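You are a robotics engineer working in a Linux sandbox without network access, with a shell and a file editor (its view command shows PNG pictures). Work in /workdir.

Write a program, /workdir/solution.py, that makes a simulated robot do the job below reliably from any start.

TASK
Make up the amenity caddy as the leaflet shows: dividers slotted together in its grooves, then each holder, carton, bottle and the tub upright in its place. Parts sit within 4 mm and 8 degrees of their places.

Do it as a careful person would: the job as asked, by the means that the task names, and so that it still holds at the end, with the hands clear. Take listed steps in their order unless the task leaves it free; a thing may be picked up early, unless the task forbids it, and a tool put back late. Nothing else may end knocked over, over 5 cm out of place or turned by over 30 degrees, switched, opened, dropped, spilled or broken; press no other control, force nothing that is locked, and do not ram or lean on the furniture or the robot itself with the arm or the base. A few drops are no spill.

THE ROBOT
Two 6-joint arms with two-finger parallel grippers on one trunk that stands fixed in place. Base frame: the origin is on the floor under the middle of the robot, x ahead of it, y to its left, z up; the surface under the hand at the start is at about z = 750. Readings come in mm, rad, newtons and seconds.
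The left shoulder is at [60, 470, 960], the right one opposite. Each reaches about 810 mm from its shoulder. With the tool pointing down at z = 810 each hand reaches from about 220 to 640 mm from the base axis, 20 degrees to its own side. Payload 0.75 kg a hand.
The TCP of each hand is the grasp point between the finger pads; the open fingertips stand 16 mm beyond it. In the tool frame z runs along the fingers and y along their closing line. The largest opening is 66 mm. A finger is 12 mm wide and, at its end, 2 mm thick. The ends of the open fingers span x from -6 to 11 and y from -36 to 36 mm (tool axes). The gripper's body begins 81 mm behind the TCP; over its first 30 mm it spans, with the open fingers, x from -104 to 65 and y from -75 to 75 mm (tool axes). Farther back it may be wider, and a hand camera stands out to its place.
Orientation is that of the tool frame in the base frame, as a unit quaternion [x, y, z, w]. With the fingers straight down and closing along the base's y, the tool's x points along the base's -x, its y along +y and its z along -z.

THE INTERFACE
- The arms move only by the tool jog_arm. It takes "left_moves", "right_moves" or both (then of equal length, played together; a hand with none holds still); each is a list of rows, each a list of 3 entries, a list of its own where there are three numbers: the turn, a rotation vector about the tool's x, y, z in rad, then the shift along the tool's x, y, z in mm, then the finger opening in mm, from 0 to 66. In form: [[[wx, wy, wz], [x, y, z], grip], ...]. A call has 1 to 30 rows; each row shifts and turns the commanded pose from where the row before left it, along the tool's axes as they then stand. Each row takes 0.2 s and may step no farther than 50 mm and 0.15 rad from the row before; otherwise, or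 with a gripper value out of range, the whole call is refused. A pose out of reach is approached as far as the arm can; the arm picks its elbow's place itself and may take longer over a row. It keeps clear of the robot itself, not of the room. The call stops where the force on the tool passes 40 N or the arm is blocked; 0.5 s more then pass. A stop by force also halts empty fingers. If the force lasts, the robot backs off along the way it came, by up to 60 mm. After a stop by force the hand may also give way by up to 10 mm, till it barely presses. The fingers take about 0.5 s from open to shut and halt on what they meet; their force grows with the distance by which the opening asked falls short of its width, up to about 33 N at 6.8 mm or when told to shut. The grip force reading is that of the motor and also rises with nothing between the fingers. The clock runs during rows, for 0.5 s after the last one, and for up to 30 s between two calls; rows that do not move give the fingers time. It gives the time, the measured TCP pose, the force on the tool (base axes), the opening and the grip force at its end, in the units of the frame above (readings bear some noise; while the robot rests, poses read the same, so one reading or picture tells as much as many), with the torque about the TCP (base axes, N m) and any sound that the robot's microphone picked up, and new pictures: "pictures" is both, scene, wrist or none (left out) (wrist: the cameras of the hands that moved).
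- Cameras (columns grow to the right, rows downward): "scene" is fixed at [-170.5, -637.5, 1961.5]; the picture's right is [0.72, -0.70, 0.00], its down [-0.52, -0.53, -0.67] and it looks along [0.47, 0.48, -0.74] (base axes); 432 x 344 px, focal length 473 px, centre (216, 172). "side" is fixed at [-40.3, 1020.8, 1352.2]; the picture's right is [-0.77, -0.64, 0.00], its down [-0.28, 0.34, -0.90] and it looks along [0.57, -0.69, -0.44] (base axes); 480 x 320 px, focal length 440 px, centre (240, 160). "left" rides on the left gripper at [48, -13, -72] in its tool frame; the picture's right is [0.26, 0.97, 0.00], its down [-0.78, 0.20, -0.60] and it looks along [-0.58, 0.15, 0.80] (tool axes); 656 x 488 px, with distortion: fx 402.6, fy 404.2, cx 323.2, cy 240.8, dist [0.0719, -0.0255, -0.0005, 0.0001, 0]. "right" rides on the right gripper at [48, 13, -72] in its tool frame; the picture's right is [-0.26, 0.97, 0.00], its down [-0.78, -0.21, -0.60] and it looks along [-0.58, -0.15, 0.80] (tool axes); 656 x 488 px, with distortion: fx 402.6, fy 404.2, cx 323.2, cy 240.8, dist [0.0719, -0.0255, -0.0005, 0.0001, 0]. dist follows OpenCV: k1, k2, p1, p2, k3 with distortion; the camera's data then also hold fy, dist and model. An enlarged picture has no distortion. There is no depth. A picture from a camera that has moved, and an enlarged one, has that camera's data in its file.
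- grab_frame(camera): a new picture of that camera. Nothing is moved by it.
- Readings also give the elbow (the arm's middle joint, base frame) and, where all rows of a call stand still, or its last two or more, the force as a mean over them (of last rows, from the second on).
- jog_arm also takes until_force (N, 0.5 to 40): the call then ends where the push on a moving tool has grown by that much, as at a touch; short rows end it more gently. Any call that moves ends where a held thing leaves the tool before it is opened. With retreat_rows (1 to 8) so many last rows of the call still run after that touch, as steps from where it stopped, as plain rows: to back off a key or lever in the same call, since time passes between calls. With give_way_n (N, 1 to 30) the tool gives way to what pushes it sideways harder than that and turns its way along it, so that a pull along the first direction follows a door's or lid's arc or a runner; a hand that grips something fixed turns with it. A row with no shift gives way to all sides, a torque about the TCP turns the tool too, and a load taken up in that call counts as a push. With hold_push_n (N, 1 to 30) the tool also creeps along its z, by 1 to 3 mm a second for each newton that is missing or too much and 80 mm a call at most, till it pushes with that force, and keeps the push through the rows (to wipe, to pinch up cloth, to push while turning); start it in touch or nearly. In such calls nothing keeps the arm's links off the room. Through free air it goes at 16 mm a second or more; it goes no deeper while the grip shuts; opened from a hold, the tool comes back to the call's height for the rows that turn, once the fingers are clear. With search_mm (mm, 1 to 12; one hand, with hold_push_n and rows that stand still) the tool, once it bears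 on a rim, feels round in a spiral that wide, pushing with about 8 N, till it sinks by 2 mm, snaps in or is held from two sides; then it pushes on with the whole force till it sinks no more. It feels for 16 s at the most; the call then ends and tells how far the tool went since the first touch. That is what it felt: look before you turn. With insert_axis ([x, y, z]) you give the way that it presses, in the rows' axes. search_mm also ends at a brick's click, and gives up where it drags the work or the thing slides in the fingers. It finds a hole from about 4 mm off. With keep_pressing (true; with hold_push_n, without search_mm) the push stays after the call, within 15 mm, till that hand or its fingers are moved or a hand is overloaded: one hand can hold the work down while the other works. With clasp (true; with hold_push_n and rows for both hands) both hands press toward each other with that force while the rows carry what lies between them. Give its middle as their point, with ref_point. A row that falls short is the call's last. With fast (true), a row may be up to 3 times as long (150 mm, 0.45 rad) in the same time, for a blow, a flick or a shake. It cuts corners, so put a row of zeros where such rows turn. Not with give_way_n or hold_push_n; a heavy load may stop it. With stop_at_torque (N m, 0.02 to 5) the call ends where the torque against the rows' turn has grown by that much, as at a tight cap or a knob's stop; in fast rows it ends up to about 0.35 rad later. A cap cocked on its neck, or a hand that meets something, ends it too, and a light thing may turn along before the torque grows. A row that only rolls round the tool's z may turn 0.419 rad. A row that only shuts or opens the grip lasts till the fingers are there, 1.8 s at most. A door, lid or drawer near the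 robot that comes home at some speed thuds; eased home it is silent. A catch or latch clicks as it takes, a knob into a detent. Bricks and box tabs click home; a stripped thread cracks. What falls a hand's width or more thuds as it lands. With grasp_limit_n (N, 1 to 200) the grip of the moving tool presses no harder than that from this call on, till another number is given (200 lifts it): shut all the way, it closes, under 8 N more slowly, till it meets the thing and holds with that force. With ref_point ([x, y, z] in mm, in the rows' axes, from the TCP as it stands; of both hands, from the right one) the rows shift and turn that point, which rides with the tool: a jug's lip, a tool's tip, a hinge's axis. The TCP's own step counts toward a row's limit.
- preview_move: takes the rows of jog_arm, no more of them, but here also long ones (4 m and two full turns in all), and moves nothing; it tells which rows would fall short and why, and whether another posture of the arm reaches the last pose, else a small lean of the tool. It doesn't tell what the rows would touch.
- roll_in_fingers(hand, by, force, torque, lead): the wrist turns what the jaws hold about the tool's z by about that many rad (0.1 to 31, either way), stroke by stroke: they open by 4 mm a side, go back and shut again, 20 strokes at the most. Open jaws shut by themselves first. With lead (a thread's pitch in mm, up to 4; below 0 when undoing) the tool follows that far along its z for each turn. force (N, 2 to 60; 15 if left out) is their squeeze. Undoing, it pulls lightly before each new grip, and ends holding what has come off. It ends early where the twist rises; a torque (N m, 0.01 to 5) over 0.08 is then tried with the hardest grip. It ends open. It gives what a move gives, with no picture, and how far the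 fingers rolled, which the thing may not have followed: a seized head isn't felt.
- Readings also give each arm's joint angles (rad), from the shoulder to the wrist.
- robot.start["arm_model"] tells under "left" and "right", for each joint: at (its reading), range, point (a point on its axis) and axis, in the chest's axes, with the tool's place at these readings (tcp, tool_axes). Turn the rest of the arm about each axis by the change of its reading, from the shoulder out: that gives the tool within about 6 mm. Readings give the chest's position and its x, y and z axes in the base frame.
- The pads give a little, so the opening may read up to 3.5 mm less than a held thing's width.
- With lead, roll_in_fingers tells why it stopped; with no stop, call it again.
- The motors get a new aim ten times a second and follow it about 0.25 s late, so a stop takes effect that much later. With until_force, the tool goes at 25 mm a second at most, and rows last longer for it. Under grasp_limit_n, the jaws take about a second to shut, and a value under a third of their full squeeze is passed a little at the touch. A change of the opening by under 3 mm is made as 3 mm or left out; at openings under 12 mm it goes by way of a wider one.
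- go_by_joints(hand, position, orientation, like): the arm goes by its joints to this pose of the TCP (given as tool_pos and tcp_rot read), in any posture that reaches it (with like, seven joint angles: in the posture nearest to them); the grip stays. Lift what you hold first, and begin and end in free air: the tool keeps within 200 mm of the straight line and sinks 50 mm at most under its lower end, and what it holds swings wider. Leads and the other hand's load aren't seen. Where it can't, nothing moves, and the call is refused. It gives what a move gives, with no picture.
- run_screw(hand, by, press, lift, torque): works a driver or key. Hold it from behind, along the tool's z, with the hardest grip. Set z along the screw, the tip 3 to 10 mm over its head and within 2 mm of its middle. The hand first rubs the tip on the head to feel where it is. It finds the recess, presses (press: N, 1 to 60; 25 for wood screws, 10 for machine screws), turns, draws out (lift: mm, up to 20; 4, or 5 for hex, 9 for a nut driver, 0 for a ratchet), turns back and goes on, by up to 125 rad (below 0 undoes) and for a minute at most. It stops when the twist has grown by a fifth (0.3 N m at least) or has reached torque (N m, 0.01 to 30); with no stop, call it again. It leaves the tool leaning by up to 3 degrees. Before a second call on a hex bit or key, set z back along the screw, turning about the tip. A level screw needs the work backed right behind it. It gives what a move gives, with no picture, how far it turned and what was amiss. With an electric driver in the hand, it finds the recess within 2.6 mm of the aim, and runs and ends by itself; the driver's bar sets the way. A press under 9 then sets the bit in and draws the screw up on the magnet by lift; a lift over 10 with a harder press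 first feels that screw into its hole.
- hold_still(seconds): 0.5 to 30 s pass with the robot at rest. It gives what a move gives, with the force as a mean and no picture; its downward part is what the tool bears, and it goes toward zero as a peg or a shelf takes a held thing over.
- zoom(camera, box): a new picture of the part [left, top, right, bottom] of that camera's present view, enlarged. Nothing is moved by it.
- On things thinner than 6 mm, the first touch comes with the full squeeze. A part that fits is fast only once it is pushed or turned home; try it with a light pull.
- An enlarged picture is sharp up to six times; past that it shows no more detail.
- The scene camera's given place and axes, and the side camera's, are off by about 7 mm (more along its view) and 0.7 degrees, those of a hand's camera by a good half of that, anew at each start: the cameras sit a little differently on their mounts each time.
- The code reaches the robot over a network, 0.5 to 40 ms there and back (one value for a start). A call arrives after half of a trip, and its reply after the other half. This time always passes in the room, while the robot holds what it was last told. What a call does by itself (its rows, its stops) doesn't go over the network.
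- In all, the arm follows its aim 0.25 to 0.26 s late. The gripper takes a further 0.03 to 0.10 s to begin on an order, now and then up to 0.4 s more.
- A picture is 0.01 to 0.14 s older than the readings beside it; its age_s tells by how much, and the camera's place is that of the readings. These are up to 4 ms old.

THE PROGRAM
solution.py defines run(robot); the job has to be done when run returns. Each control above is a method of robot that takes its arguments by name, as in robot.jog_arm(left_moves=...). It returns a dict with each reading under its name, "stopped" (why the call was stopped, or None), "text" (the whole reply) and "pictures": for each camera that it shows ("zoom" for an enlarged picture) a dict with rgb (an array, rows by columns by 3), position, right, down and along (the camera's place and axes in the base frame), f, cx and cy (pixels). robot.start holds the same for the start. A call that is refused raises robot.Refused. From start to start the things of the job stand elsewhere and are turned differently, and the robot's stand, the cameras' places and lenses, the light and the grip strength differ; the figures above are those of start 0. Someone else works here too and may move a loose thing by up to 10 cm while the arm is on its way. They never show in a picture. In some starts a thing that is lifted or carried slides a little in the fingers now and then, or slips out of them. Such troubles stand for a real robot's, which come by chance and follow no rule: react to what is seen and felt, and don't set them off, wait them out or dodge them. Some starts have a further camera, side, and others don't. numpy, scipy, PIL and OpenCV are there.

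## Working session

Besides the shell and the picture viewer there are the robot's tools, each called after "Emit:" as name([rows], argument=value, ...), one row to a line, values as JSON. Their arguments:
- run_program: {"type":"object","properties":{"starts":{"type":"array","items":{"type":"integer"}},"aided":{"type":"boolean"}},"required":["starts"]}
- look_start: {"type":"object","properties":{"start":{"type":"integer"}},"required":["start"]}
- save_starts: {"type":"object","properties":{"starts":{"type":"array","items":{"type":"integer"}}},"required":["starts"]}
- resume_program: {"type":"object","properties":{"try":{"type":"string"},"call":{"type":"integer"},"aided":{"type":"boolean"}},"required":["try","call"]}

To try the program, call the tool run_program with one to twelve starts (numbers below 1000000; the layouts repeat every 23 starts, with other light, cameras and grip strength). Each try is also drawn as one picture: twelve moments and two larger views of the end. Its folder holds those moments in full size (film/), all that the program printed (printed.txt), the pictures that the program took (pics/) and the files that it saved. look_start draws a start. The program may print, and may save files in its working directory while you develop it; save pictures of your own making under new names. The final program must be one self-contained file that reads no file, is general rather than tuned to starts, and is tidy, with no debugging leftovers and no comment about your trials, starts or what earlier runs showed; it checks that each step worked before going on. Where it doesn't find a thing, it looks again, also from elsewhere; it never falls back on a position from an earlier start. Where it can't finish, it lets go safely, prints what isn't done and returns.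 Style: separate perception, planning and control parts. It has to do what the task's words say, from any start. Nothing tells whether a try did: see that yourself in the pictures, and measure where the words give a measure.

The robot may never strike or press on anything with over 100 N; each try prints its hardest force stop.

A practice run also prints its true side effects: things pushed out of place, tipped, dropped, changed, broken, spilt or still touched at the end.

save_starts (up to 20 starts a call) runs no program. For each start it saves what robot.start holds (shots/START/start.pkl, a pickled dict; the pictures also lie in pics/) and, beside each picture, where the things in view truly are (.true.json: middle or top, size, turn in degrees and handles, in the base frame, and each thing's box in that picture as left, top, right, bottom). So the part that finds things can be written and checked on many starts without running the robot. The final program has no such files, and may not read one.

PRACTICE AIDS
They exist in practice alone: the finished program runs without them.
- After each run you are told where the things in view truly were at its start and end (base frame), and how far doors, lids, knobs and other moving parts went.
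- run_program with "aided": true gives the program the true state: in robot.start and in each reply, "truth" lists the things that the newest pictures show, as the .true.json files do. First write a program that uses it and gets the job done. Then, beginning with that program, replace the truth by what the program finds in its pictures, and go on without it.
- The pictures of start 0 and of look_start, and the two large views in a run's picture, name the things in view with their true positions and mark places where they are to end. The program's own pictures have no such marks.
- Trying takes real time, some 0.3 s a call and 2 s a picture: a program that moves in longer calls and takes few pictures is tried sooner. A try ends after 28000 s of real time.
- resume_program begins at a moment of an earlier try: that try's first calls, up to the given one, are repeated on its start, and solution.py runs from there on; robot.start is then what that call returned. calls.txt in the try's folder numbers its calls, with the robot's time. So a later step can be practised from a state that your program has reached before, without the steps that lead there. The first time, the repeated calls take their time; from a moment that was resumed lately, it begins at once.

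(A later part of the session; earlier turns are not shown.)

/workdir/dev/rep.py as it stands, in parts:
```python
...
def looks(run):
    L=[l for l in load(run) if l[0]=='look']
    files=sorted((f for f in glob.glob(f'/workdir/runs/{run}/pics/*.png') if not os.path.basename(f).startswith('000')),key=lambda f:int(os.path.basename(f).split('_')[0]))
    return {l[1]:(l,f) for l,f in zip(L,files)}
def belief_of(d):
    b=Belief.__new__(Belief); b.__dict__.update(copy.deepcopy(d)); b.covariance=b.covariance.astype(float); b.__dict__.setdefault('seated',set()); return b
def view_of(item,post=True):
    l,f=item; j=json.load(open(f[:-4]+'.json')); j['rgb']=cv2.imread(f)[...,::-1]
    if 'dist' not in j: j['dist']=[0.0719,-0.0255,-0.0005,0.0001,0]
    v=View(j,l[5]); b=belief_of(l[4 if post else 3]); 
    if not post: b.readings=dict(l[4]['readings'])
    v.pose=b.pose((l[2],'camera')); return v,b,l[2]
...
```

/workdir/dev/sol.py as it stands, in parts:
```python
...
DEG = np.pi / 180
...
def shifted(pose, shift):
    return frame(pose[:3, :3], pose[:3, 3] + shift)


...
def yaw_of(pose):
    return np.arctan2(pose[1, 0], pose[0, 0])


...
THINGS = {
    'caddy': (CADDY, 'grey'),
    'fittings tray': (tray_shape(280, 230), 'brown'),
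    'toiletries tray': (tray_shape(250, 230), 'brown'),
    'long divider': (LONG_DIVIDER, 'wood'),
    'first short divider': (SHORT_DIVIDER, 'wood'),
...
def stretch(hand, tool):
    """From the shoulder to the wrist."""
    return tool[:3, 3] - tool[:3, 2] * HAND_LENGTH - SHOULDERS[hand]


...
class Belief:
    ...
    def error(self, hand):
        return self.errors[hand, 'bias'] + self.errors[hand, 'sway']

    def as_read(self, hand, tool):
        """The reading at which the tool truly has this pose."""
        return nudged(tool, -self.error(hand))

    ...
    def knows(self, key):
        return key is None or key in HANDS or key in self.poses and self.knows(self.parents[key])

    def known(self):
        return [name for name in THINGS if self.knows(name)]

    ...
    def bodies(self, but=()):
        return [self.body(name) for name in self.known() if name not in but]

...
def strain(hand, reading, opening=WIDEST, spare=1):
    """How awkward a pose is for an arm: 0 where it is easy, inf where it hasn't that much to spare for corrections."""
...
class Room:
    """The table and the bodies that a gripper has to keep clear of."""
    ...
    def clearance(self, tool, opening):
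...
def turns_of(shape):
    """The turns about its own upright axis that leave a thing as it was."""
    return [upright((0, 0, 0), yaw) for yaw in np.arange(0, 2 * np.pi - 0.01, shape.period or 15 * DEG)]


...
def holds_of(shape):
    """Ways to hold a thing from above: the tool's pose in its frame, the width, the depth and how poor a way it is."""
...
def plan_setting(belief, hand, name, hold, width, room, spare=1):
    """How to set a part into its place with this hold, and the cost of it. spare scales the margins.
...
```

```bash
cd /workdir && cat tmp/t_plan.py; cat dev/rep.py; cat dev/log.py; cat dev/seg.sh; dev/seg.sh 036_start203 370 400 220
```

```text
import sys; sys.path.insert(0,'/workdir/dev')
from rep import *
np.set_printoptions(precision=2,suppress=True,linewidth=200)
LL=looks('029_start187'); L=load('029_start187')
calls={l[1]:l for l in L if l[0]=='call'}
name='soap'
for c0,c1,cg in ((259,263,267),(276,280,283),(280,293,296),(293,306,309)):
    v,b,h=view_of(LL[c1])
    b.readings[h]=toolpose(calls[cg-1][4],h)
    hold=inverse(b.pose(name))@b.pose(h)
    print('---',c1,h,'hold',hold[:3,3],'z',hold[:3,2],'y',hold[:3,1],'caddy',b.pose('caddy')[:3,3],yaw_of(b.pose('caddy'))/DEG)
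    room=Room(b.bodies(but=[name])); par,seat=PLACES[name]
    for short in (0,8,16):
        for t in turns_of(THINGS[name][0]):
            tool=shifted(b.pose(par)@seat@t,Z*(short+3))@hold
            rd=[b.as_read(h,shifted(tool,Z*z)) for z in (0,80-short)]
            print(short,'strain',[round(float(strain(h,r)),1) for r in rd],[round(float(strain(h,r,spare=0)),1) for r in rd],'clear %.1f'%room.clearance(tool,52),joints_for(h,rd[0]),'span %.0f'%np.linalg.norm(stretch(h,rd[0])),'gap %.1f'%platform_gap(rd[0],66))
# replay helpers: looks(run) -> list of (call,hand,pre,post,gains); view(run,look)
import sys; sys.path.insert(0,'/workdir/dev')
from dbg import *
import os,copy
def load(run): return pickle.load(open(f'/workdir/runs/{run}/log.pkl','rb'))
def looks(run):
    L=[l for l in load(run) if l[0]=='look']
    files=sorted((f for f in glob.glob(f'/workdir/runs/{run}/pics/*.png') if not os.path.basename(f).startswith('000')),key=lambda f:int(os.path.basename(f).split('_')[0]))
    return {l[1]:(l,f) for l,f in zip(L,files)}
def belief_of(d):
    b=Belief.__new__(Belief); b.__dict__.update(copy.deepcopy(d)); b.covariance=b.covariance.astype(float); b.__dict__.setdefault('seated',set()); return b
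def view_of(item,post=True):
    l,f=item; j=json.load(open(f[:-4]+'.json')); j['rgb']=cv2.imread(f)[...,::-1]
    if 'dist' not in j: j['dist']=[0.0719,-0.0255,-0.0005,0.0001,0]
    v=View(j,l[5]); b=belief_of(l[4 if post else 3]); 
    if not post: b.readings=dict(l[4]['readings'])
    v.pose=b.pose((l[2],'camera')); return v,b,l[2]
if __name__=='__main__':
    # rep.py run call [call...]  -> tmp/a.jpg with overlays ; call may be N or N:x0,y0,x1,y1 ; suffix r = raw
    ims=[]; run=None
    for a in sys.argv[1:]:
        if '_' in a: run=a; LL=looks(run); continue
        c,_,box=a.partition(':'); raw=c.endswith('r'); c=int(c.rstrip('r'))
        v,b,h=view_of(LL[c]); sc=1
        if box: box=list(map(int,box.split(','))); sc=656/(box[2]-box[0])
        im=overlay(v,[] if raw else b.bodies()+[b.veil(x) for x in HANDS],scale=sc)
        if box: im=im[int(box[1]*sc):int(box[1]*sc)+488,int(box[0]*sc):int(box[0]*sc)+656]; im=cv2.copyMakeBorder(im,0,488-im.shape[0],0,656-im.shape[1],cv2.BORDER_CONSTANT)
        im=np.ascontiguousarray(im); cv2.putText(im,f'{run[4:]} {c} {h}',(5,20),0,.6,(255,255,255),2); ims.append(im)
    cv2.imwrite('/workdir/tmp/a.jpg',mont(ims,2 if len(ims)<5 else 3),[1,88])

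# ---------------- dev logging ----------------
import pickle, time, copy, traceback, sys
np.set_printoptions(precision=1, suppress=True, linewidth=200)
LOG=[]; TXT=[]; ST=dict(call=0,t=0,pic=0,last={},F={})
def say(*a): TXT.append(f"[{ST['call']} {ST['t']:.0f}s] "+' '.join(str(x) for x in a))
class Spy:
    def __init__(s,robot): s._r=robot; s.start=robot.start; s.Refused=robot.Refused
    def __getattr__(s,k):
        f=getattr(s._r,k)
        def g(**kw):
            r=f(**kw); ST['call']+=1; ST['t']=r.get('time_s',ST['t']); ST['reply']=r
            if r.get('stopped'): say('STOPPED',r['stopped'])
            if r.get('pictures'): ST['pic']+=1
            x=[l for l in r['text'].split('\n') if l and not l.startswith(('time_s','left_','right_','chest','left joints allow','right joints allow'))]
            if x and k!='grab_frame': say('TEXT',' | '.join(x)[:300])
            LOG.append(('call',ST['call'],k,kw,{a:b for a,b in r.items() if a not in('pictures','text')}))
            return r
        return g
def wrap(cls,name,before=None,after=None):
    f=getattr(cls,name)
    def g(self,*a,**k):
        if before: before(self,*a,**k)
        r=f(self,*a,**k)
        if after: after(self,r,*a,**k)
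        return r
    setattr(cls,name,g)
def short(n): return n if n in HANDS else ''.join(w[:2] for w in n.split()) if ' ' in n else n[:5]
def snap(b):
    c=copy.copy(b); d={k:copy.deepcopy(v) for k,v in c.__dict__.items()}; d['covariance']=d['covariance'].astype('f4'); return d
def _sight(b,r,view,hand,key,*a,**k): ST['sight']=r
wrap(Belief,'sight',after=_sight)
def _obs(b,r,view,hand,key,least=0,wide=1):
    s=ST['sight']
    if wide>1 and not r: return
    ST['last'][key]=f"{short(key)}{'W' if wide>1 else '+' if r else '?' if r is None else '!'}"+(f"{s.quality*100:.0f}/{s.count:.0f}" if s else '')+(f"~{np.linalg.norm(s.twist[3:]):.0f}" if r and np.linalg.norm(s.twist[3:])>2 else '')
wrap(Belief,'observe',after=_obs)
def _lk0(rig,hand,*a): ST['last']={}; ST['pre']=snap(rig.belief)
def _lk(rig,r,hand,*a):
    say('look',hand[0],' '.join(ST['last'].values())); LOG.append(('look',ST['call'],hand,ST['pre'],snap(rig.belief),rig.gains[hand]))
wrap(Rig,'look',_lk0,_lk)
def _se(b,r,view,hand,name,**k):
    say('search',short(name),r,*((b.pose(name)[:3,3],f"{yaw_of(b.pose(name))/DEG:.0f}",f"t{np.degrees(np.arccos(np.clip(b.pose(name)[2,2],-1,1))):.0f}",b.facing.get(name,"")) if r else ()))
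wrap(Belief,'search',after=_se)
def _mv(rig,r,routes,pace=0,free=True):
    for h,t in routes.items():
        m=twist_between(t[-1],rig.belief.pose(h))
        say(' mv',h[0],t[-1][:3,3],'miss',m[3:],m[:3]/DEG,'F',np.array(ST['reply'][h+'_force']),'' if free else 'C')
wrap(Rig,'move',after=_mv)
wrap(Rig,'stir',after=lambda rig,r,h,t,rad: say(' stir',h[0],f'{rad:.1f}','miss',rig.miss(h,t),'F',np.array(ST['reply'][h+'_force'])))
wrap(Rig,'grip',after=lambda rig,r,h,o,*a: say(' grip',h[0],o,'->',r,ST['reply'][h+'_grasp_force']))
def rel(b,name):
    par,seat=PLACES[name]; p=inverse(b.pose(par)@seat)@b.pose(name); per=THINGS[name][0].period
    z=p[:3,2]; d=b.doubt_from(name,par)
    return f"{p[:3,3]} tilt {np.array([-z[1],z[0]])/DEG} yaw {wrapped(yaw_of(p),per)/DEG if per else 0:.2f} sd {np.sqrt(np.diag(d)[3:]).round(2).tolist()}"
wrap(Insertion,'watch',after=lambda j,r,*a,**k: say('  rel',short(j.name),'+'.join(map(short,sorted(r))),rel(j.belief,j.name),f"h {j.heights().min():.1f}..{j.heights().max():.1f}"))
for _c,_skip in ((Job,('__init__','caddy_follows')),(Lookout,('__init__','find_lost','look_over','search')),(Insertion,('__init__','above','tool','heights','watch','run','workable'))):
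    for _n in [k for k,v in _c.__dict__.items() if callable(v) and k not in _skip]:
        wrap(_c,_n,(lambda n: lambda j,*a,**k: say('##',n,*[x for x in a if isinstance(x,(str,int,list)) or isinstance(x,np.ndarray) and x.ndim==1]))(_n),
             (lambda n: lambda j,r,*a,**k: r is False and say('#FAILED',n))(_n))
_run=run
def run(robot):
    t=time.time()
    try: _run(Spy(robot))
    except BaseException: say(traceback.format_exc()); print(traceback.format_exc()[-1500:])
    print(f"calls {ST['call']} pics {ST['pic']} sim {ST['t']:.0f}s real {time.time()-t:.0f}s cpu {time.process_time():.0f}s")
    open('log.txt','w').write('\n'.join(TXT)+'\n'); pickle.dump(LOG,open('log.pkl','wb'))
#!/bin/bash
# seg.sh run from to
awk -v a=$2 -v b=$3 '{c=substr($1,2)+0; if(c>=a&&c<=b) print}' /workdir/runs/$1/log.txt | sed -E 's/ [a-z]+\?[0-9\/]*//g; s/ [0-9]+s\]/]/; s/  +/ /g; s/\[ /[/g' | cut -c1-${4:-170}
[370] look r caddy+74/225 seshdi+59/38 lodi+67/27 fishdi+83/19
[371] look l seshdi+90/26~3 lodi+88/144
[371] rel seshdi caddy+seshdi [-0.3 -0.4 0.8] tilt [-0.7 -0.2] yaw 0.29 sd [0.41, 0.35, 0.33] h 0.6..1.0
[371] ## release
[372] grip l 14 -> 13.9 0.1
[373] mv l [297.8 -47.7 842.8] miss [-0.8 1.9 -1.3] [0.3 0.2 -0.3] F [0.6 0.4 -5.2] 
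[374] look r caddy+80/257 seshdi+79/54 lodi+83/55 fishdi+91/29~4
[375] look l caddy+78/52 seshdi+78/53 totr+88/40 lodi+88/100 fishdi+90/28 shca+78/27~2 soap+96/23~2
[375] rel seshdi caddy+seshdi [0.6 0. 0.3] tilt [-0. -0.4] yaw 0.02 sd [0.29, 0.27, 0.19] h 0.0..0.6
[375] ## install first holder
[375] ## fetch first holder
[375] ## inspect [569.3 343.3] 410
[376] mv r [330. -330. 980.] miss [1.1 2.4 0.5] [1. -0.2 0. ] F [2.7 1.3 1.7] 
[377] mv l [399.2 301.6 1052.5] miss [-5.2 -0.4 2.4] [-1. -0.5 -0.2] F [-0.3 0.1 -2.4] 
[378] look l fitr+98/202~6 fiho+92/49 seho+97/114
[378] ## inspect [569.2 343.5] 410
[379] mv l [397.5 377.6 1052.5] miss [-5.4 -1.4 2.8] [-1.2 -0.7 -0.1] F [-1. -0.9 -2.1] 
[380] look l fitr+98/97~4 fiho+86/28 seho+97/113
[380] ## inspect [569.3 343.5] 410
[381] mv l [428.1 447. 1052.5] miss [-7.4 -1.6 2.8] [-1.3 -0.6 -0. ] F [0.4 -1.4 -0.9] 
[382] look l fitr+88/113~4 fiho+92/41 seho+97/119 condi+98/43~4
[382] ## inspect [569.3 343.4] 410
[383] mv l [399.2 301.8 1052.5] miss [-4.6 -1.1 2.8] [-0.9 -0.5 -0.2] F [0.8 0.3 -0.3] 
[384] look l fitr+98/188~5 fiho+87/37 seho+95/74
[384] ## inspect [569.2 343.5] 410
[385] mv l [397.5 377.6 1052.5] miss [-6. -2.9 4.6] [-1.2 -0.8 -0.1] F [2.4 -0.5 1.3] 
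[386] look l fitr+98/99~3 fiho+100/66 seho+90/59
[386] ## inspect [569.3 343.5] 410
[387] mv l [428.1 447. 1052.5] miss [-5.8 -1.4 2.9] [-1.3 -0.8 0. ] F [-3.2 -1.4 -3.6] 
[388] look l fitr+87/110~4 fiho+99/96 seho+92/57 condi+99/40~3
[388] ## inspect [569.4 343.6] 410
[389] mv l [399.3 301.9 1052.5] miss [-5.4 -0.8 3.1] [-1. -0.5 -0.4] F [1.6 -0.9 2.2] 
[390] look l fitr+98/188~5 fiho+97/90 seho+87/27
[390] ## let_go
[391] mv l [330. 330. 980.] miss [-3.8 -1.2 4.2] [-1.2 -0.8 -0.2] F [5.3 -3.4 2.4] 
```

```bash
cd /workdir && cat > tmp/t_plan2.py <<'EOF'
import sys; sys.path.insert(0,'/workdir/dev')
from rep import *
np.set_printoptions(precision=2,suppress=True,linewidth=200)
LL=looks('036_start203')
v,b,h=view_of(LL[390])
name='first holder'
for n in b.known(): print(n,b.pose(n)[:3,3],round(yaw_of(b.pose(n))/DEG),b.parents[n])
print(b.error('left'),b.error('right'))
shape,pose=THINGS[name][0],b.pose(name)
room=Room(b.bodies(but=[name]))
turns=np.array(turns_of(shape))
for hold,width,depth,poor in sorted(holds_of(shape),key=lambda w:w[3]):
    for hand in ['left']:
        out=[]
        for t in turns:
            tool=pose@t@hold
            rd=[b.as_read(hand,shifted(tool,Z*z)) for z in (0,110)]
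            out.append(([round(float(strain(hand,r)),1) for r in rd],round(float(room.clearance(tool,width)),1),round(np.linalg.norm(stretch(hand,rd[0])))))
        s=plan_setting(b,hand,name,hold,width,room)
        print(hold[:3,3],hold[:3,2],width,round(poor,1),out,'set',round(s[0],1),s[1].short)
EOF
python3 tmp/t_plan2.py
```

```text
caddy [287.24   9.52 749.93] -94 None
fittings tray [535.39 436.37 749.59] 90 None
toiletries tray [ 525.67 -150.81  748.83] 89 None
long divider [277.93  10.55 761.03] -95 caddy
first short divider [291.4   39.57 759.54] -4 caddy
second short divider [283.01 -48.74 760.42] -4 caddy
first holder [569.34 343.66 755.06] 87 None
second holder [569.36 343.48 754.99] 87 None
tub [ 529.66 -203.25  754.94] 1 None
dental kit [ 461.99 -202.19  754.99] 89 None
shower cap [457.96 -95.05 754.68] 90 None
soap [524.35 -61.8  754.26] 49 None
shampoo [ 600.36 -178.18  754.89] 0 None
conditioner [602.3  -62.38 755.54] 0 None
shower gel [ 598.03 -236.04  755.  ] 0 None
lotion [ 539.35 -141.32  755.07] 0 None
[ 0.05  0.   -0.05  3.27 -0.24 -0.6 ] [ 0.03 -0.01  0.01 -4.8   0.56  4.39]
[ 3.1  0.  52.5] [ 0.  0. -1.] 53.0 0.0 [([0.0, 0.4], -0.1, 520), ([0.0, 0.4], -0.1, 521)] set 2.0 0
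[ 0.27  0.   52.8 ] [ 0.17  0.   -0.98] 53.0 0.2 [([0.2, 0.8], -0.1, 529), ([0.0, 0.2], -0.1, 513)] set 2.7 0
[ 5.83  0.   51.72] [-0.17  0.   -0.98] 53.0 0.2 [([0.0, 0.1], -0.1, 512), ([0.1, 0.8], -0.1, 530)] set 2.8 0
[-6.9  0.  52.5] [ 0.  0. -1.] 53.0 0.4 [([0.0, 0.4], -0.1, 521), ([0.0, 0.3], -0.1, 519)] set 2.1 0
[13.1  0.  52.5] [ 0.  0. -1.] 53.0 0.4 [([0.0, 0.3], -0.1, 518), ([0.0, 0.5], -0.1, 523)] set 1.9 0
[-9.73  0.   52.8 ] [ 0.17  0.   -0.98] 53.0 0.6 [([0.2, 0.9], -0.1, 531), ([0.0, 0.1], -0.1, 512)] set 2.8 0
[-4.17  0.   51.72] [-0.17  0.   -0.98] 53.0 0.6 [([0.0, 0.2], -0.1, 513), ([0.1, 0.7], -0.1, 528)] set 2.8 0
[10.27  0.   52.8 ] [ 0.17  0.   -0.98] 53.0 0.6 [([0.1, 0.7], -0.1, 527), ([0.0, 0.2], -0.1, 514)] set 2.7 0
[15.83  0.   51.72] [-0.17  0.   -0.98] 53.0 0.6 [([0.0, 0.1], -0.1, 511), ([0.1, 0.9], -0.1, 533)] set 2.7 0
[-2.56  0.   52.6 ] [ 0.34  0.   -0.94] 53.0 0.6 [([0.6, 1.4], -0.1, 540), ([0.0, 0.0], -0.1, 508)] set 4.1 8
[ 8.39  0.   50.47] [-0.34  0.   -0.94] 53.0 0.6 [([0.0, 0.0], -0.1, 507), ([0.4, 1.3], -0.1, 542)] set 4.1 8
[-12.56   0.    52.6 ] [ 0.34  0.   -0.94] 53.0 1.0 [([0.7, 1.7], -0.1, 543), ([0.0, 0.0], -0.1, 507)] set 4.1 8
[-1.61  0.   50.47] [-0.34  0.   -0.94] 53.0 1.0 [([0.0, 0.0], -0.1, 508), ([0.3, 1.1], -0.1, 539)] set 4.0 8
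[ 7.44  0.   52.6 ] [ 0.34  0.   -0.94] 53.0 1.0 [([0.5, 1.2], -0.1, 537), ([0.0, 0.0], -0.1, 508)] set 4.1 8
[18.39  0.   50.47] [-0.34  0.   -0.94] 53.0 1.0 [([0.0, 0.0], -0.1, 507), ([0.5, 1.5], -0.1, 545)] set 4.4 8
[-5.32  0.   51.91] [ 0.5   0.   -0.87] 53.0 1.4 [([1.2, 2.3], -0.1, 553), ([0.1, 0.0], -0.1, 505)] set 4.4 8
[10.68  0.   48.81] [-0.5   0.   -0.87] 53.0 1.4 [([0.0, 0.0], -0.1, 505), ([1.0, 2.0], -0.1, 554)] set 4.4 8
[-15.32   0.    51.91] [ 0.5   0.   -0.87] 53.0 1.8 [([1.4, 2.7], -0.1, 556), ([0.1, 0.0], -0.1, 505)] set 4.4 8
[ 0.68  0.   48.81] [-0.5   0.   -0.87] 53.0 1.8 [([0.0, 0.0], -0.1, 505), ([0.8, 1.7], -0.1, 551)] set 4.4 8
[ 4.68  0.   51.91] [ 0.5   0.   -0.87] 53.0 1.8 [([1.0, 2.0], -0.1, 549), ([0.1, 0.0], -0.1, 505)] set 4.4 8
[20.68  0.   48.81] [-0.5   0.   -0.87] 53.0 1.8 [([0.0, 0.0], -0.1, 505), ([1.2, 2.3], -0.1, 558)] set 4.4 8
[-7.91  0.   50.75] [ 0.64  0.   -0.77] 53.0 2.4 [([2.2, 3.4], -0.1, 566), ([0.2, 0.0], -0.1, 505)] set 4.8 8
[12.66  0.   46.76] [-0.64  0.   -0.77] 53.0 2.4 [([0.0, 0.0], -0.1, 506), ([1.9, 2.8], -0.1, 568)] set 4.3 8
[-17.91   0.    50.75] [ 0.64  0.   -0.77] 53.0 2.8 [([2.6, 3.8], -0.1, 570), ([0.2, 0.1], -0.1, 506)] set 4.8 8
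[ 2.66  0.   46.76] [-0.64  0.   -0.77] 53.0 2.8 [([0.0, 0.0], -0.1, 505), ([1.6, 2.4], -0.1, 564)] set 4.3 8
[ 2.09  0.   50.75] [ 0.64  0.   -0.77] 53.0 2.8 [([1.8, 3.0], -0.1, 562), ([0.2, 0.0], -0.1, 504)] set 4.7 8
[22.66  0.   46.76] [-0.64  0.   -0.77] 53.0 2.8 [([0.0, 0.0], -0.1, 507), ([2.2, 3.2], -0.1, 572)] set 4.3 8
```

```bash
cd /workdir && grep -n -E "search (fiho|seho)|lose .*holder|seho[W!]|fiho[W!]" runs/036_start203/log.txt | cut -c1-200; echo; grep -n -E "seho|fiho" runs/036_start203/log.txt | sed -E 's/ [a-z]+\?[0-9\/]*//g' | cut -c1-220 | head -40; cat > tmp/t_h.py <<'EOF'
import sys; sys.path.insert(0,'/workdir/dev')
from rep import *
np.set_printoptions(precision=1,suppress=True,linewidth=200)
LL=looks('036_start203'); last=None
for c in sorted(LL):
    b=belief_of(LL[c][0][4])
    s=[(b.pose(n)[:2,3],round(yaw_of(b.pose(n))/DEG)) if b.knows(n) else None for n in ('first holder','second holder','fittings tray')]
    k=[None if x is None else tuple((x[0]/8).round()) for x in s]
    if k!=last: print(c,s)
    last=k
EOF
python3 tmp/t_h.py
```

```text
8:[3 5s] search fiho True [554.3 342.1 755. ] 90 t0 
9:[3 5s] search seho True [552.9 343.3 755. ] 90 t0 
165:[108 168s] look l fishdi+85/46~5 caddy+93/88~3 fiho? seho!35/24

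8:[3 5s] search fiho True [554.3 342.1 755. ] 90 t0 
9:[3 5s] search seho True [552.9 343.3 755. ] 90 t0 
16:[5 14s] look l left+87/63~7 fitr+90/206~21 lodi+87/158~3 fishdi+96/80 seshdi+95/77 fiho+96/67 seho+84/25
19:[7 18s] look l fiho+98/38~19 seho+99/105
45:[16 38s] look r right+94/53 caddy+89/443~7 fitr+92/21~3 soap+95/53~3 condi+76/45
100:[59 110s] look l lodi+92/99~9 fitr+100/48~4 totr+93/142~7 fishdi+86/90 seho+82/103 soap+95/46
102:[61 112s] look l lodi+71/184 fishdi+84/14 seho+74/46
165:[108 168s] look l fishdi+85/46~5 caddy+93/88~3 seho!35/24
171:[112 180s] look l fitr+86/200~8 fishdi+94/78 seshdi+87/34 seho+99/140
174:[114 185s] look l fishdi+88/50~4 seho+65/50
231:[156 234s] look l seshdi+90/44~8 caddy+91/171~7 fitr+99/71 lodi+86/45 fishdi+92/23~2 seho+95/49 soap+89/63~2 condi+78/52
233:[158 236s] look l seshdi+72/97 fitr+100/32 shca+93/55 soap+84/61 condi+96/17
246:[169 256s] look r caddy+80/241~6 seshdi+84/70~4 lodi+88/37
250:[172 259s] look r caddy+82/252 seshdi+89/63~5 lodi+79/29 fishdi+96/17 shca+99/53
257:[177 267s] look r caddy+80/239 seshdi+84/66 lodi+65/25 fishdi+91/15~3 shca+99/53
262:[181 273s] look r caddy+76/246 seshdi+85/62 lodi+68/25 fishdi+97/15~2 shca+99/53
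268:[185 277s] look r caddy+74/242~10 seshdi+86/59 lodi+69/25 fishdi+97/15 shca+99/52
274:[191 286s] look r caddy+75/245~8 seshdi+83/55 lodi+81/34 fishdi+90/17 shca+99/53
279:[196 294s] look r caddy+72/243~9 seshdi+85/56 lodi+74/36 fishdi+84/16 shca+99/53
284:[201 302s] look r caddy+71/247~9 seshdi+85/55 lodi+77/36 fishdi+76/16 shca+99/53
290:[206 307s] look r caddy+72/248~9 seshdi+82/54 lodi+79/23~8 fishdi+87/16 shca+98/53
295:[211 315s] look r caddy+75/248~9 seshdi+81/48 lodi+80/32~3 fishdi+94/18 shca+99/53
300:[216 323s] look r caddy+76/247~9 seshdi+71/49 lodi+84/37~2 fishdi+86/17 shca+98/53
305:[221 331s] look r caddy+78/240~8 seshdi+80/50 lodi+77/41~9 fishdi+87/19 shca+99/53
310:[226 339s] look r caddy+77/237~7 seshdi+82/45 lodi+78/44 fishdi+91/19 shca+99/53
507:[378 562s] look l fitr+98/202~6 fiho+92/49 seho+97/114
510:[380 564s] look l fitr+98/97~4 fiho+86/28 seho+97/113
513:[382 567s] look l fitr+88/113~4 fiho+92/41 seho+97/119 condi+98/43~4
516:[384 570s] look l fitr+98/188~5 fiho+87/37 seho+95/74
519:[386 572s] look l fitr+98/99~3 fiho+100/66 seho+90/59
522:[388 575s] look l fitr+87/110~4 fiho+99/96 seho+92/57 condi+99/40~3
525:[390 578s] look l fitr+98/188~5 fiho+97/90 seho+87/27
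3 [None, None, None]
5 [(array([562.5, 351.6]), 90), (array([562.9, 351.3]), 89), (array([524.9, 442.7]), 92)]
7 [(array([560.3, 350.6]), 89), (array([560.5, 350.4]), 89), (array([522.9, 441.9]), 92)]
14 [(array([566.9, 343.6]), 88), (array([566.9, 343.5]), 88), (array([530.4, 435.8]), 91)]
16 [(array([565.9, 343.8]), 88), (array([565.9, 343.7]), 88), (array([529.2, 436.1]), 91)]
19 [(array([565.6, 342.8]), 88), (array([565.6, 342.7]), 87), (array([529. , 435.2]), 91)]
59 [(array([563.7, 343.2]), 88), (array([563.4, 343.1]), 87), (array([529. , 436.1]), 90)]
72 [(array([565.6, 341.8]), 87), (array([565.3, 341.7]), 87), (array([531.4, 435. ]), 90)]
73 [(array([566.4, 340.7]), 87), (array([566.1, 340.7]), 87), (array([532.4, 434.1]), 90)]
325 [(array([569.4, 343.4]), 87), (array([569.4, 343.6]), 87), (array([535.4, 436.8]), 90)]
```

```bash
cd /workdir && cat src/b_models.py && python3 dev/rep.py 036_start203 3r 5
```

```text
# ======================================================================================
# Models: the things, the leaflet's plan and the robot
# ======================================================================================

TABLE, PLATFORM_EDGE, PLATFORM_TOP = 750.0, 170.0, 833.0
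TRAY_FLOOR = 5.0
CADDY_SIZE, CADDY_WALL, CADDY_FLOOR = (252.0, 116.0, 44.0), 10.0, 10.0
GROOVE_WIDTH, GROOVE_DEPTH = 5.0, 4.0
LONG_GROOVE, SHORT_GROOVES = -9.5, (-29.5, 58.5)
BORES, BORE_RADIUS, BORE_FLOOR = (-19.5, 19.5), 16.25, 6.0


class Shape:
    """How a thing looks. Its origin is the middle of its foot, x its length and z its height.

    lines are straight edges, rings are (radius, z, x) and flanks are (radius, bottom, top) of
    round sides. period is the yaw after which it looks the same, 0 for a round thing. give is
    how far its sides may be dented in a grip.
    """

    def __init__(self, size, solids, lines=(), rings=(), flanks=(), period=np.pi, give=0.0):
        self.size, self.give = np.array(size, float), give
        self.solids, self.rings, self.flanks, self.period = solids, rings, flanks, period
        self.lines = np.array(lines, float).reshape(-1, 2, 3)
        self.corners = np.concatenate([solid.corners for solid in solids])
        self.hull, self.foot = Solid(self.corners), self.corners[self.corners[:, 2] < 0.1]
        self.centre, self.extent = (self.corners.min(0) + self.corners.max(0)) / 2, np.ptp(self.corners, axis=0) / 2
        self.radius = np.linalg.norm(self.corners - self.centre, axis=1).max()

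    def distance(self, points):
        return np.min([solid.distance(points) for solid in self.solids], axis=0)

    def turned(self, turn):
        """The pose after a turn about its middle."""
        return frame(spin(turn), self.centre - spin(turn) @ self.centre)


def box_shape(length, width, height, give=0.0):
    solid = block((-length / 2, length / 2), (-width / 2, width / 2), (0, height))
    return Shape((length, width, height), [solid], prism_lines(rectangle(length, width, 0), Z * height), give=give)


def ways_to_lie(shape):
    """For each side that a thing may fall on: the box that it then fills, and its pose in that box's frame."""
    for axis in (X, Y) if shape.period else (Y,):
        size = np.abs(spin(axis * np.pi / 2) @ shape.size)
        if size[2] < 2 * size[:2].min():
            yield box_shape(*size), shifted(shape.turned(axis * np.pi / 2), Z * size[2] / 2 - shape.centre)


def basin_solids(length, width, height, wall, floor, floor_paint=None):
    x, y = length / 2, width / 2
    return ([block((-x, x), (-y, y), (0, floor), floor_paint)]
            + [block((-x, x), (s * y, s * (y - wall)), (0, height)) for s in (-1, 1)]
            + [block((s * x, s * (x - wall)), (-y, y), (0, height)) for s in (-1, 1)])


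def notched(start, end, places, width, depth):
    """The corners along a side from start to (not with) end, with notches at these distances."""
    start, along = np.array(start, float), unit(np.subtract(end, start))
    corners = [start]
    for place in sorted(places):
        first, last = start + along * (place - width / 2), start + along * (place + width / 2)
        corners += [first, first + depth, last + depth, last]
    return corners


def caddy_shape():
    length, width, height = CADDY_SIZE
    inner = rectangle(length - 2 * CADDY_WALL, width - 2 * CADDY_WALL, CADDY_FLOOR)
    x, y = inner[2, :2]
    sides = [([x + g for g in SHORT_GROOVES], -Y), ([y + LONG_GROOVE], X),
             ([x - g for g in SHORT_GROOVES], Y), ([y - LONG_GROOVE], -X)]
    cavity = [corner for (start, end), (places, way) in zip(loop_lines(inner), sides)
              for corner in notched(start, end, places, GROOVE_WIDTH, way * GROOVE_DEPTH)]
    lines = prism_lines(rectangle(length, width, 0), Z * height) + prism_lines(cavity, Z * (height - CADDY_FLOOR))
    solids, tall = basin_solids(*CADDY_SIZE, CADDY_WALL, CADDY_FLOOR, 'floor'), (CADDY_FLOOR, height + 0.02)
    wide, deep = np.array([-0.5, 0.5]) * GROOVE_WIDTH, np.array([-0.02, GROOVE_DEPTH])
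    for side in (-1, 1):
        solids.append(block(side * (x + deep), LONG_GROOVE + wide, tall, 'groove'))
        solids += [block(place + wide, side * (y + deep), tall, 'groove') for place in SHORT_GROOVES]
    solids.append(block((-47, 47), (-width / 2 - 0.02, -width / 2), (12, 32), 'label'))
    lines += loop_lines(np.array([(u, -width / 2, z) for u, z in ((-47, 12), (47, 12), (47, 32), (-47, 32))]))
    return Shape(CADDY_SIZE, solids, lines, period=2 * np.pi)


def tray_shape(length, width):
    lines = prism_lines(rectangle(length, width, 0), Z * 11)
    return Shape((length, width, 11), basin_solids(length, width, 11, 4, TRAY_FLOOR), lines)


def divider_shape(length, top_slots=(), foot_slots=()):
    x, height = length / 2, 34.0
    face = (notched((-x, -2, 0), (x, -2, 0), [x + s for s in foot_slots], GROOVE_WIDTH, Z * 17) + [(x, -2, 0)]
            + notched((x, -2, height), (-x, -2, height), [x - s for s in top_slots], GROOVE_WIDTH, -Z * 17)
            + [(-x, -2, height)])
    cuts = [-x] + [s + side * GROOVE_WIDTH / 2 for s in (*top_slots, *foot_slots) for side in (-1, 1)] + [x]
    solids = [block(xs, (-2, 2), (0, height)) for xs in zip(cuts[::2], cuts[1::2])]
    solids.append(block((-x, x), (-2, 2), (0, 17) if top_slots else (17, height)))
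    return Shape((length, 4, height), solids, prism_lines(face, Y * 4), period=2 * np.pi)


def holder_shape():
    shape = box_shape(81, 53, 48)
    shape.solids += [drum(BORE_RADIUS, 47.9, 48.02, x, 'bore') for x in BORES]
    shape.rings = [(BORE_RADIUS, 48.03, x) for x in BORES]
    return shape


def bottle_shape():
    body = Solid(np.r_[circle(15.5, 0), circle(15.5, 73), circle(12.5, 77)])
    return Shape((31, 31, 95), [body, drum(12.5, 77, 95)], rings=[(15.5, 0, 0), (15.5, 73, 0), (12.5, 95, 0)],
                 flanks=[(15.5, 3, 71), (12.5, 79, 94)], period=0, give=0.3)


def tub_shape():
    body = Solid(np.r_[circle(25.4, 0), circle(25.9, 1.5), circle(25.9, 72.5), circle(25.5, 73.6)], 'gloss')
    return Shape((52, 52, 74), [body, drum(25.95, 42, 58.5)], flanks=[(25.95, 2, 72)], period=0, give=0.6,
                 rings=[(25.6, 0.5, 0), (25.95, 42, 0), (25.95, 58.5, 0), (25.5, 73.6, 0)])


CADDY, HOLDER, BOTTLE, TUB = caddy_shape(), holder_shape(), bottle_shape(), tub_shape()
LONG_DIVIDER = divider_shape(239, top_slots=SHORT_GROOVES)
SHORT_DIVIDER = divider_shape(103, foot_slots=[LONG_GROOVE])
LARGE_CARTON, SMALL_CARTON = box_shape(80, 32, 68, give=0.3), box_shape(52, 32, 62, give=0.3)

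# name: (shape, paint)
THINGS = {
    'caddy': (CADDY, 'grey'),
    'fittings tray': (tray_shape(280, 230), 'brown'),
    'toiletries tray': (tray_shape(250, 230), 'brown'),
    'long divider': (LONG_DIVIDER, 'wood'),
    'first short divider': (SHORT_DIVIDER, 'wood'),
    'second short divider': (SHORT_DIVIDER, 'wood'),
    'first holder': (HOLDER, 'wood'),
    'second holder': (HOLDER, 'wood'),
    'tub': (TUB, 'teal'),
    'dental kit': (LARGE_CARTON, 'blue'),
    'shower cap': (LARGE_CARTON, 'yellow'),
    'soap': (SMALL_CARTON, 'purple'),
    'shampoo': (BOTTLE, 'orange'),
    'conditioner': (BOTTLE, 'white'),
    'shower gel': (BOTTLE, 'green'),
    'lotion': (BOTTLE, 'pink'),
}
TRAYS = ['fittings tray', 'toiletries tray']
PARTS = [name for name in THINGS if name not in ['caddy'] + TRAYS]
DIVIDERS = [name for name in PARTS if name.endswith('divider')]
# The outline of these parts doesn't tell their top from their foot.
PLAIN = [name for name in PARTS if THINGS[name][0] in (TUB, LARGE_CARTON, SMALL_CARTON)]
TRAY_OF = {name: TRAYS[THINGS[name][1] != 'wood'] for name in PARTS}
TRAY_GROUND, SPECK = box_shape(300, 300, TRAY_FLOOR), box_shape(0.1, 0.1, 0.1)

# A shape at a pose. One that is grown by some mm is only known roughly: it hides things but has no edges to match.
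Body = namedtuple('Body', 'shape paint pose grown')
PLATFORM = Body(box_shape(500, 1400, PLATFORM_TOP - TABLE), 'black', upright((PLATFORM_EDGE - 250, 0, TABLE)), 6)

HANDS, SIDES = ('left', 'right'), {'left': 1, 'right': -1}
SHOULDERS = {'left': np.array([60.0, 470.0, 960.0]), 'right': np.array([60.0, -470.0, 960.0])}
UPPER_ARM, FOREARM, HAND_LENGTH, ELBOW_KINK = 305.94, 300.0, 199.7, 0.1974
HALF_BREADTH, WIDEST = 595.0, 66.0
FINGERTIP, PAD = np.array([3.1, 0.0, 16.0]), np.array([3.1, 0.0, 9.0])
CAMERA_PLACES = {'left': np.array([48.0, -13.0, -72.0]), 'right': np.array([48.0, 13.0, -72.0])}


def other_hand(hand):
    return HANDS[hand == 'left']


def finger_corners(side, opening, sections):
    """Sections of a finger are rows of z, x from, x to, inner y and outer y, with y from the pad's face."""
    return np.array([(x, side * (opening / 2 + y), z) for z, x0, x1, y0, y1 in sections
                     for x in (x0, x1) for y in (y0, y1)])


@functools.lru_cache(None)
def fingertips_shape(opening):
    """The outline of the fingers' ends as the hand's own camera sees it, in the tool frame."""
    fingers = [finger_corners(side, opening, [(16, -2, 8.25, 0.1, 0.3), (-4, -8.8, 12.45, 1.9, 8.7)])
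               for side in (-1, 1)]
    lines = [(corners[i], 0.2 * corners[i] + 0.8 * corners[j]) for corners in fingers
             for i, j in ((0, 4), (3, 7), (0, 2), (2, 0))]
    return Shape((0, 0, 0), [Solid(corners) for corners in fingers], lines)


@functools.lru_cache(None)
def gripper_shape(opening):
    """The gripper in its tool frame: fingers, rail, camera mounts and wrist."""
    sections = [(16, -2, 8.3, 0, 2), (-34, -21, 22, 4, 24.5), (-48, -28, 26, 4, 26), (-76, -20, 20, 6, 28)]
    solids = [Solid(finger_corners(side, opening, sections)) for side in (-1, 1)]
    solids += [block((-28, 28), (-76, 76), (-112, -76)), block((28, 66), (-24, 24), (-102, -78)),
               block((-106, -28), (-26, 26), (-150, -84)), block((-36, 36), (-36, 36), (-225, -112))]
    lines = [pair for solid in solids for pair in itertools.combinations(solid.corners, 2)]
    return Shape((170, 152, 0), solids, lines)


def arm_links(hand, joints):
    """The elbow, the wrist and the tool's pose at these joint angles."""
    waist, shoulder, elbow, forearm, wrist, roll = joints
    plane = spin(Z * waist)
    lower = plane @ spin(Y * (shoulder + elbow))
    rotation = lower @ spin(Z * forearm) @ spin(Y * wrist) @ spin(Z * roll)
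    elbow_place = SHOULDERS[hand] + (plane @ spin(Y * (shoulder + ELBOW_KINK)))[:, 2] * UPPER_ARM
    wrist_place = elbow_place + lower[:, 2] * FOREARM
    return elbow_place, wrist_place, frame(rotation, wrist_place + rotation[:, 2] * HAND_LENGTH)


def tool_at(hand, joints):
    return arm_links(hand, joints)[2]


def stretch(hand, tool):
    """From the shoulder to the wrist."""
    return tool[:3, 3] - tool[:3, 2] * HAND_LENGTH - SHOULDERS[hand]


def joints_for(hand, tool):
    """Joint angles for a tool pose, elbow up; for a pose too far off, those of the stretched arm."""
    wrist = stretch(hand, tool)
    span = min(np.linalg.norm(wrist), UPPER_ARM + FOREARM - 0.5)
    waist, slope = np.arctan2(wrist[1], wrist[0]), np.arctan2(np.hypot(*wrist[:2]), wrist[2])
    upper = slope - np.arccos(min((UPPER_ARM ** 2 + span ** 2 - FOREARM ** 2) / (2 * UPPER_ARM * span), 1))
    lower = slope + np.arccos(min((FOREARM ** 2 + span ** 2 - UPPER_ARM ** 2) / (2 * FOREARM * span), 1))
    turn = (spin(Z * waist) @ spin(Y * lower)).T @ tool[:3, :3]
    return np.array([waist, upper - ELBOW_KINK, lower - upper + ELBOW_KINK, np.arctan2(turn[1, 2], turn[0, 2]),
                     np.arccos(np.clip(turn[2, 2], -1, 1)), np.arctan2(turn[2, 1], -turn[2, 0])])


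def tool_rotation(heading, lean=0.0, bank=0.0):
    """Fingers down with the camera looking along the heading, then leaning that way, then banked sideways."""
    return spin(Z * heading) @ spin(-Y * lean) @ spin(X * bank) @ np.diag([-1.0, 1.0, -1.0])
```

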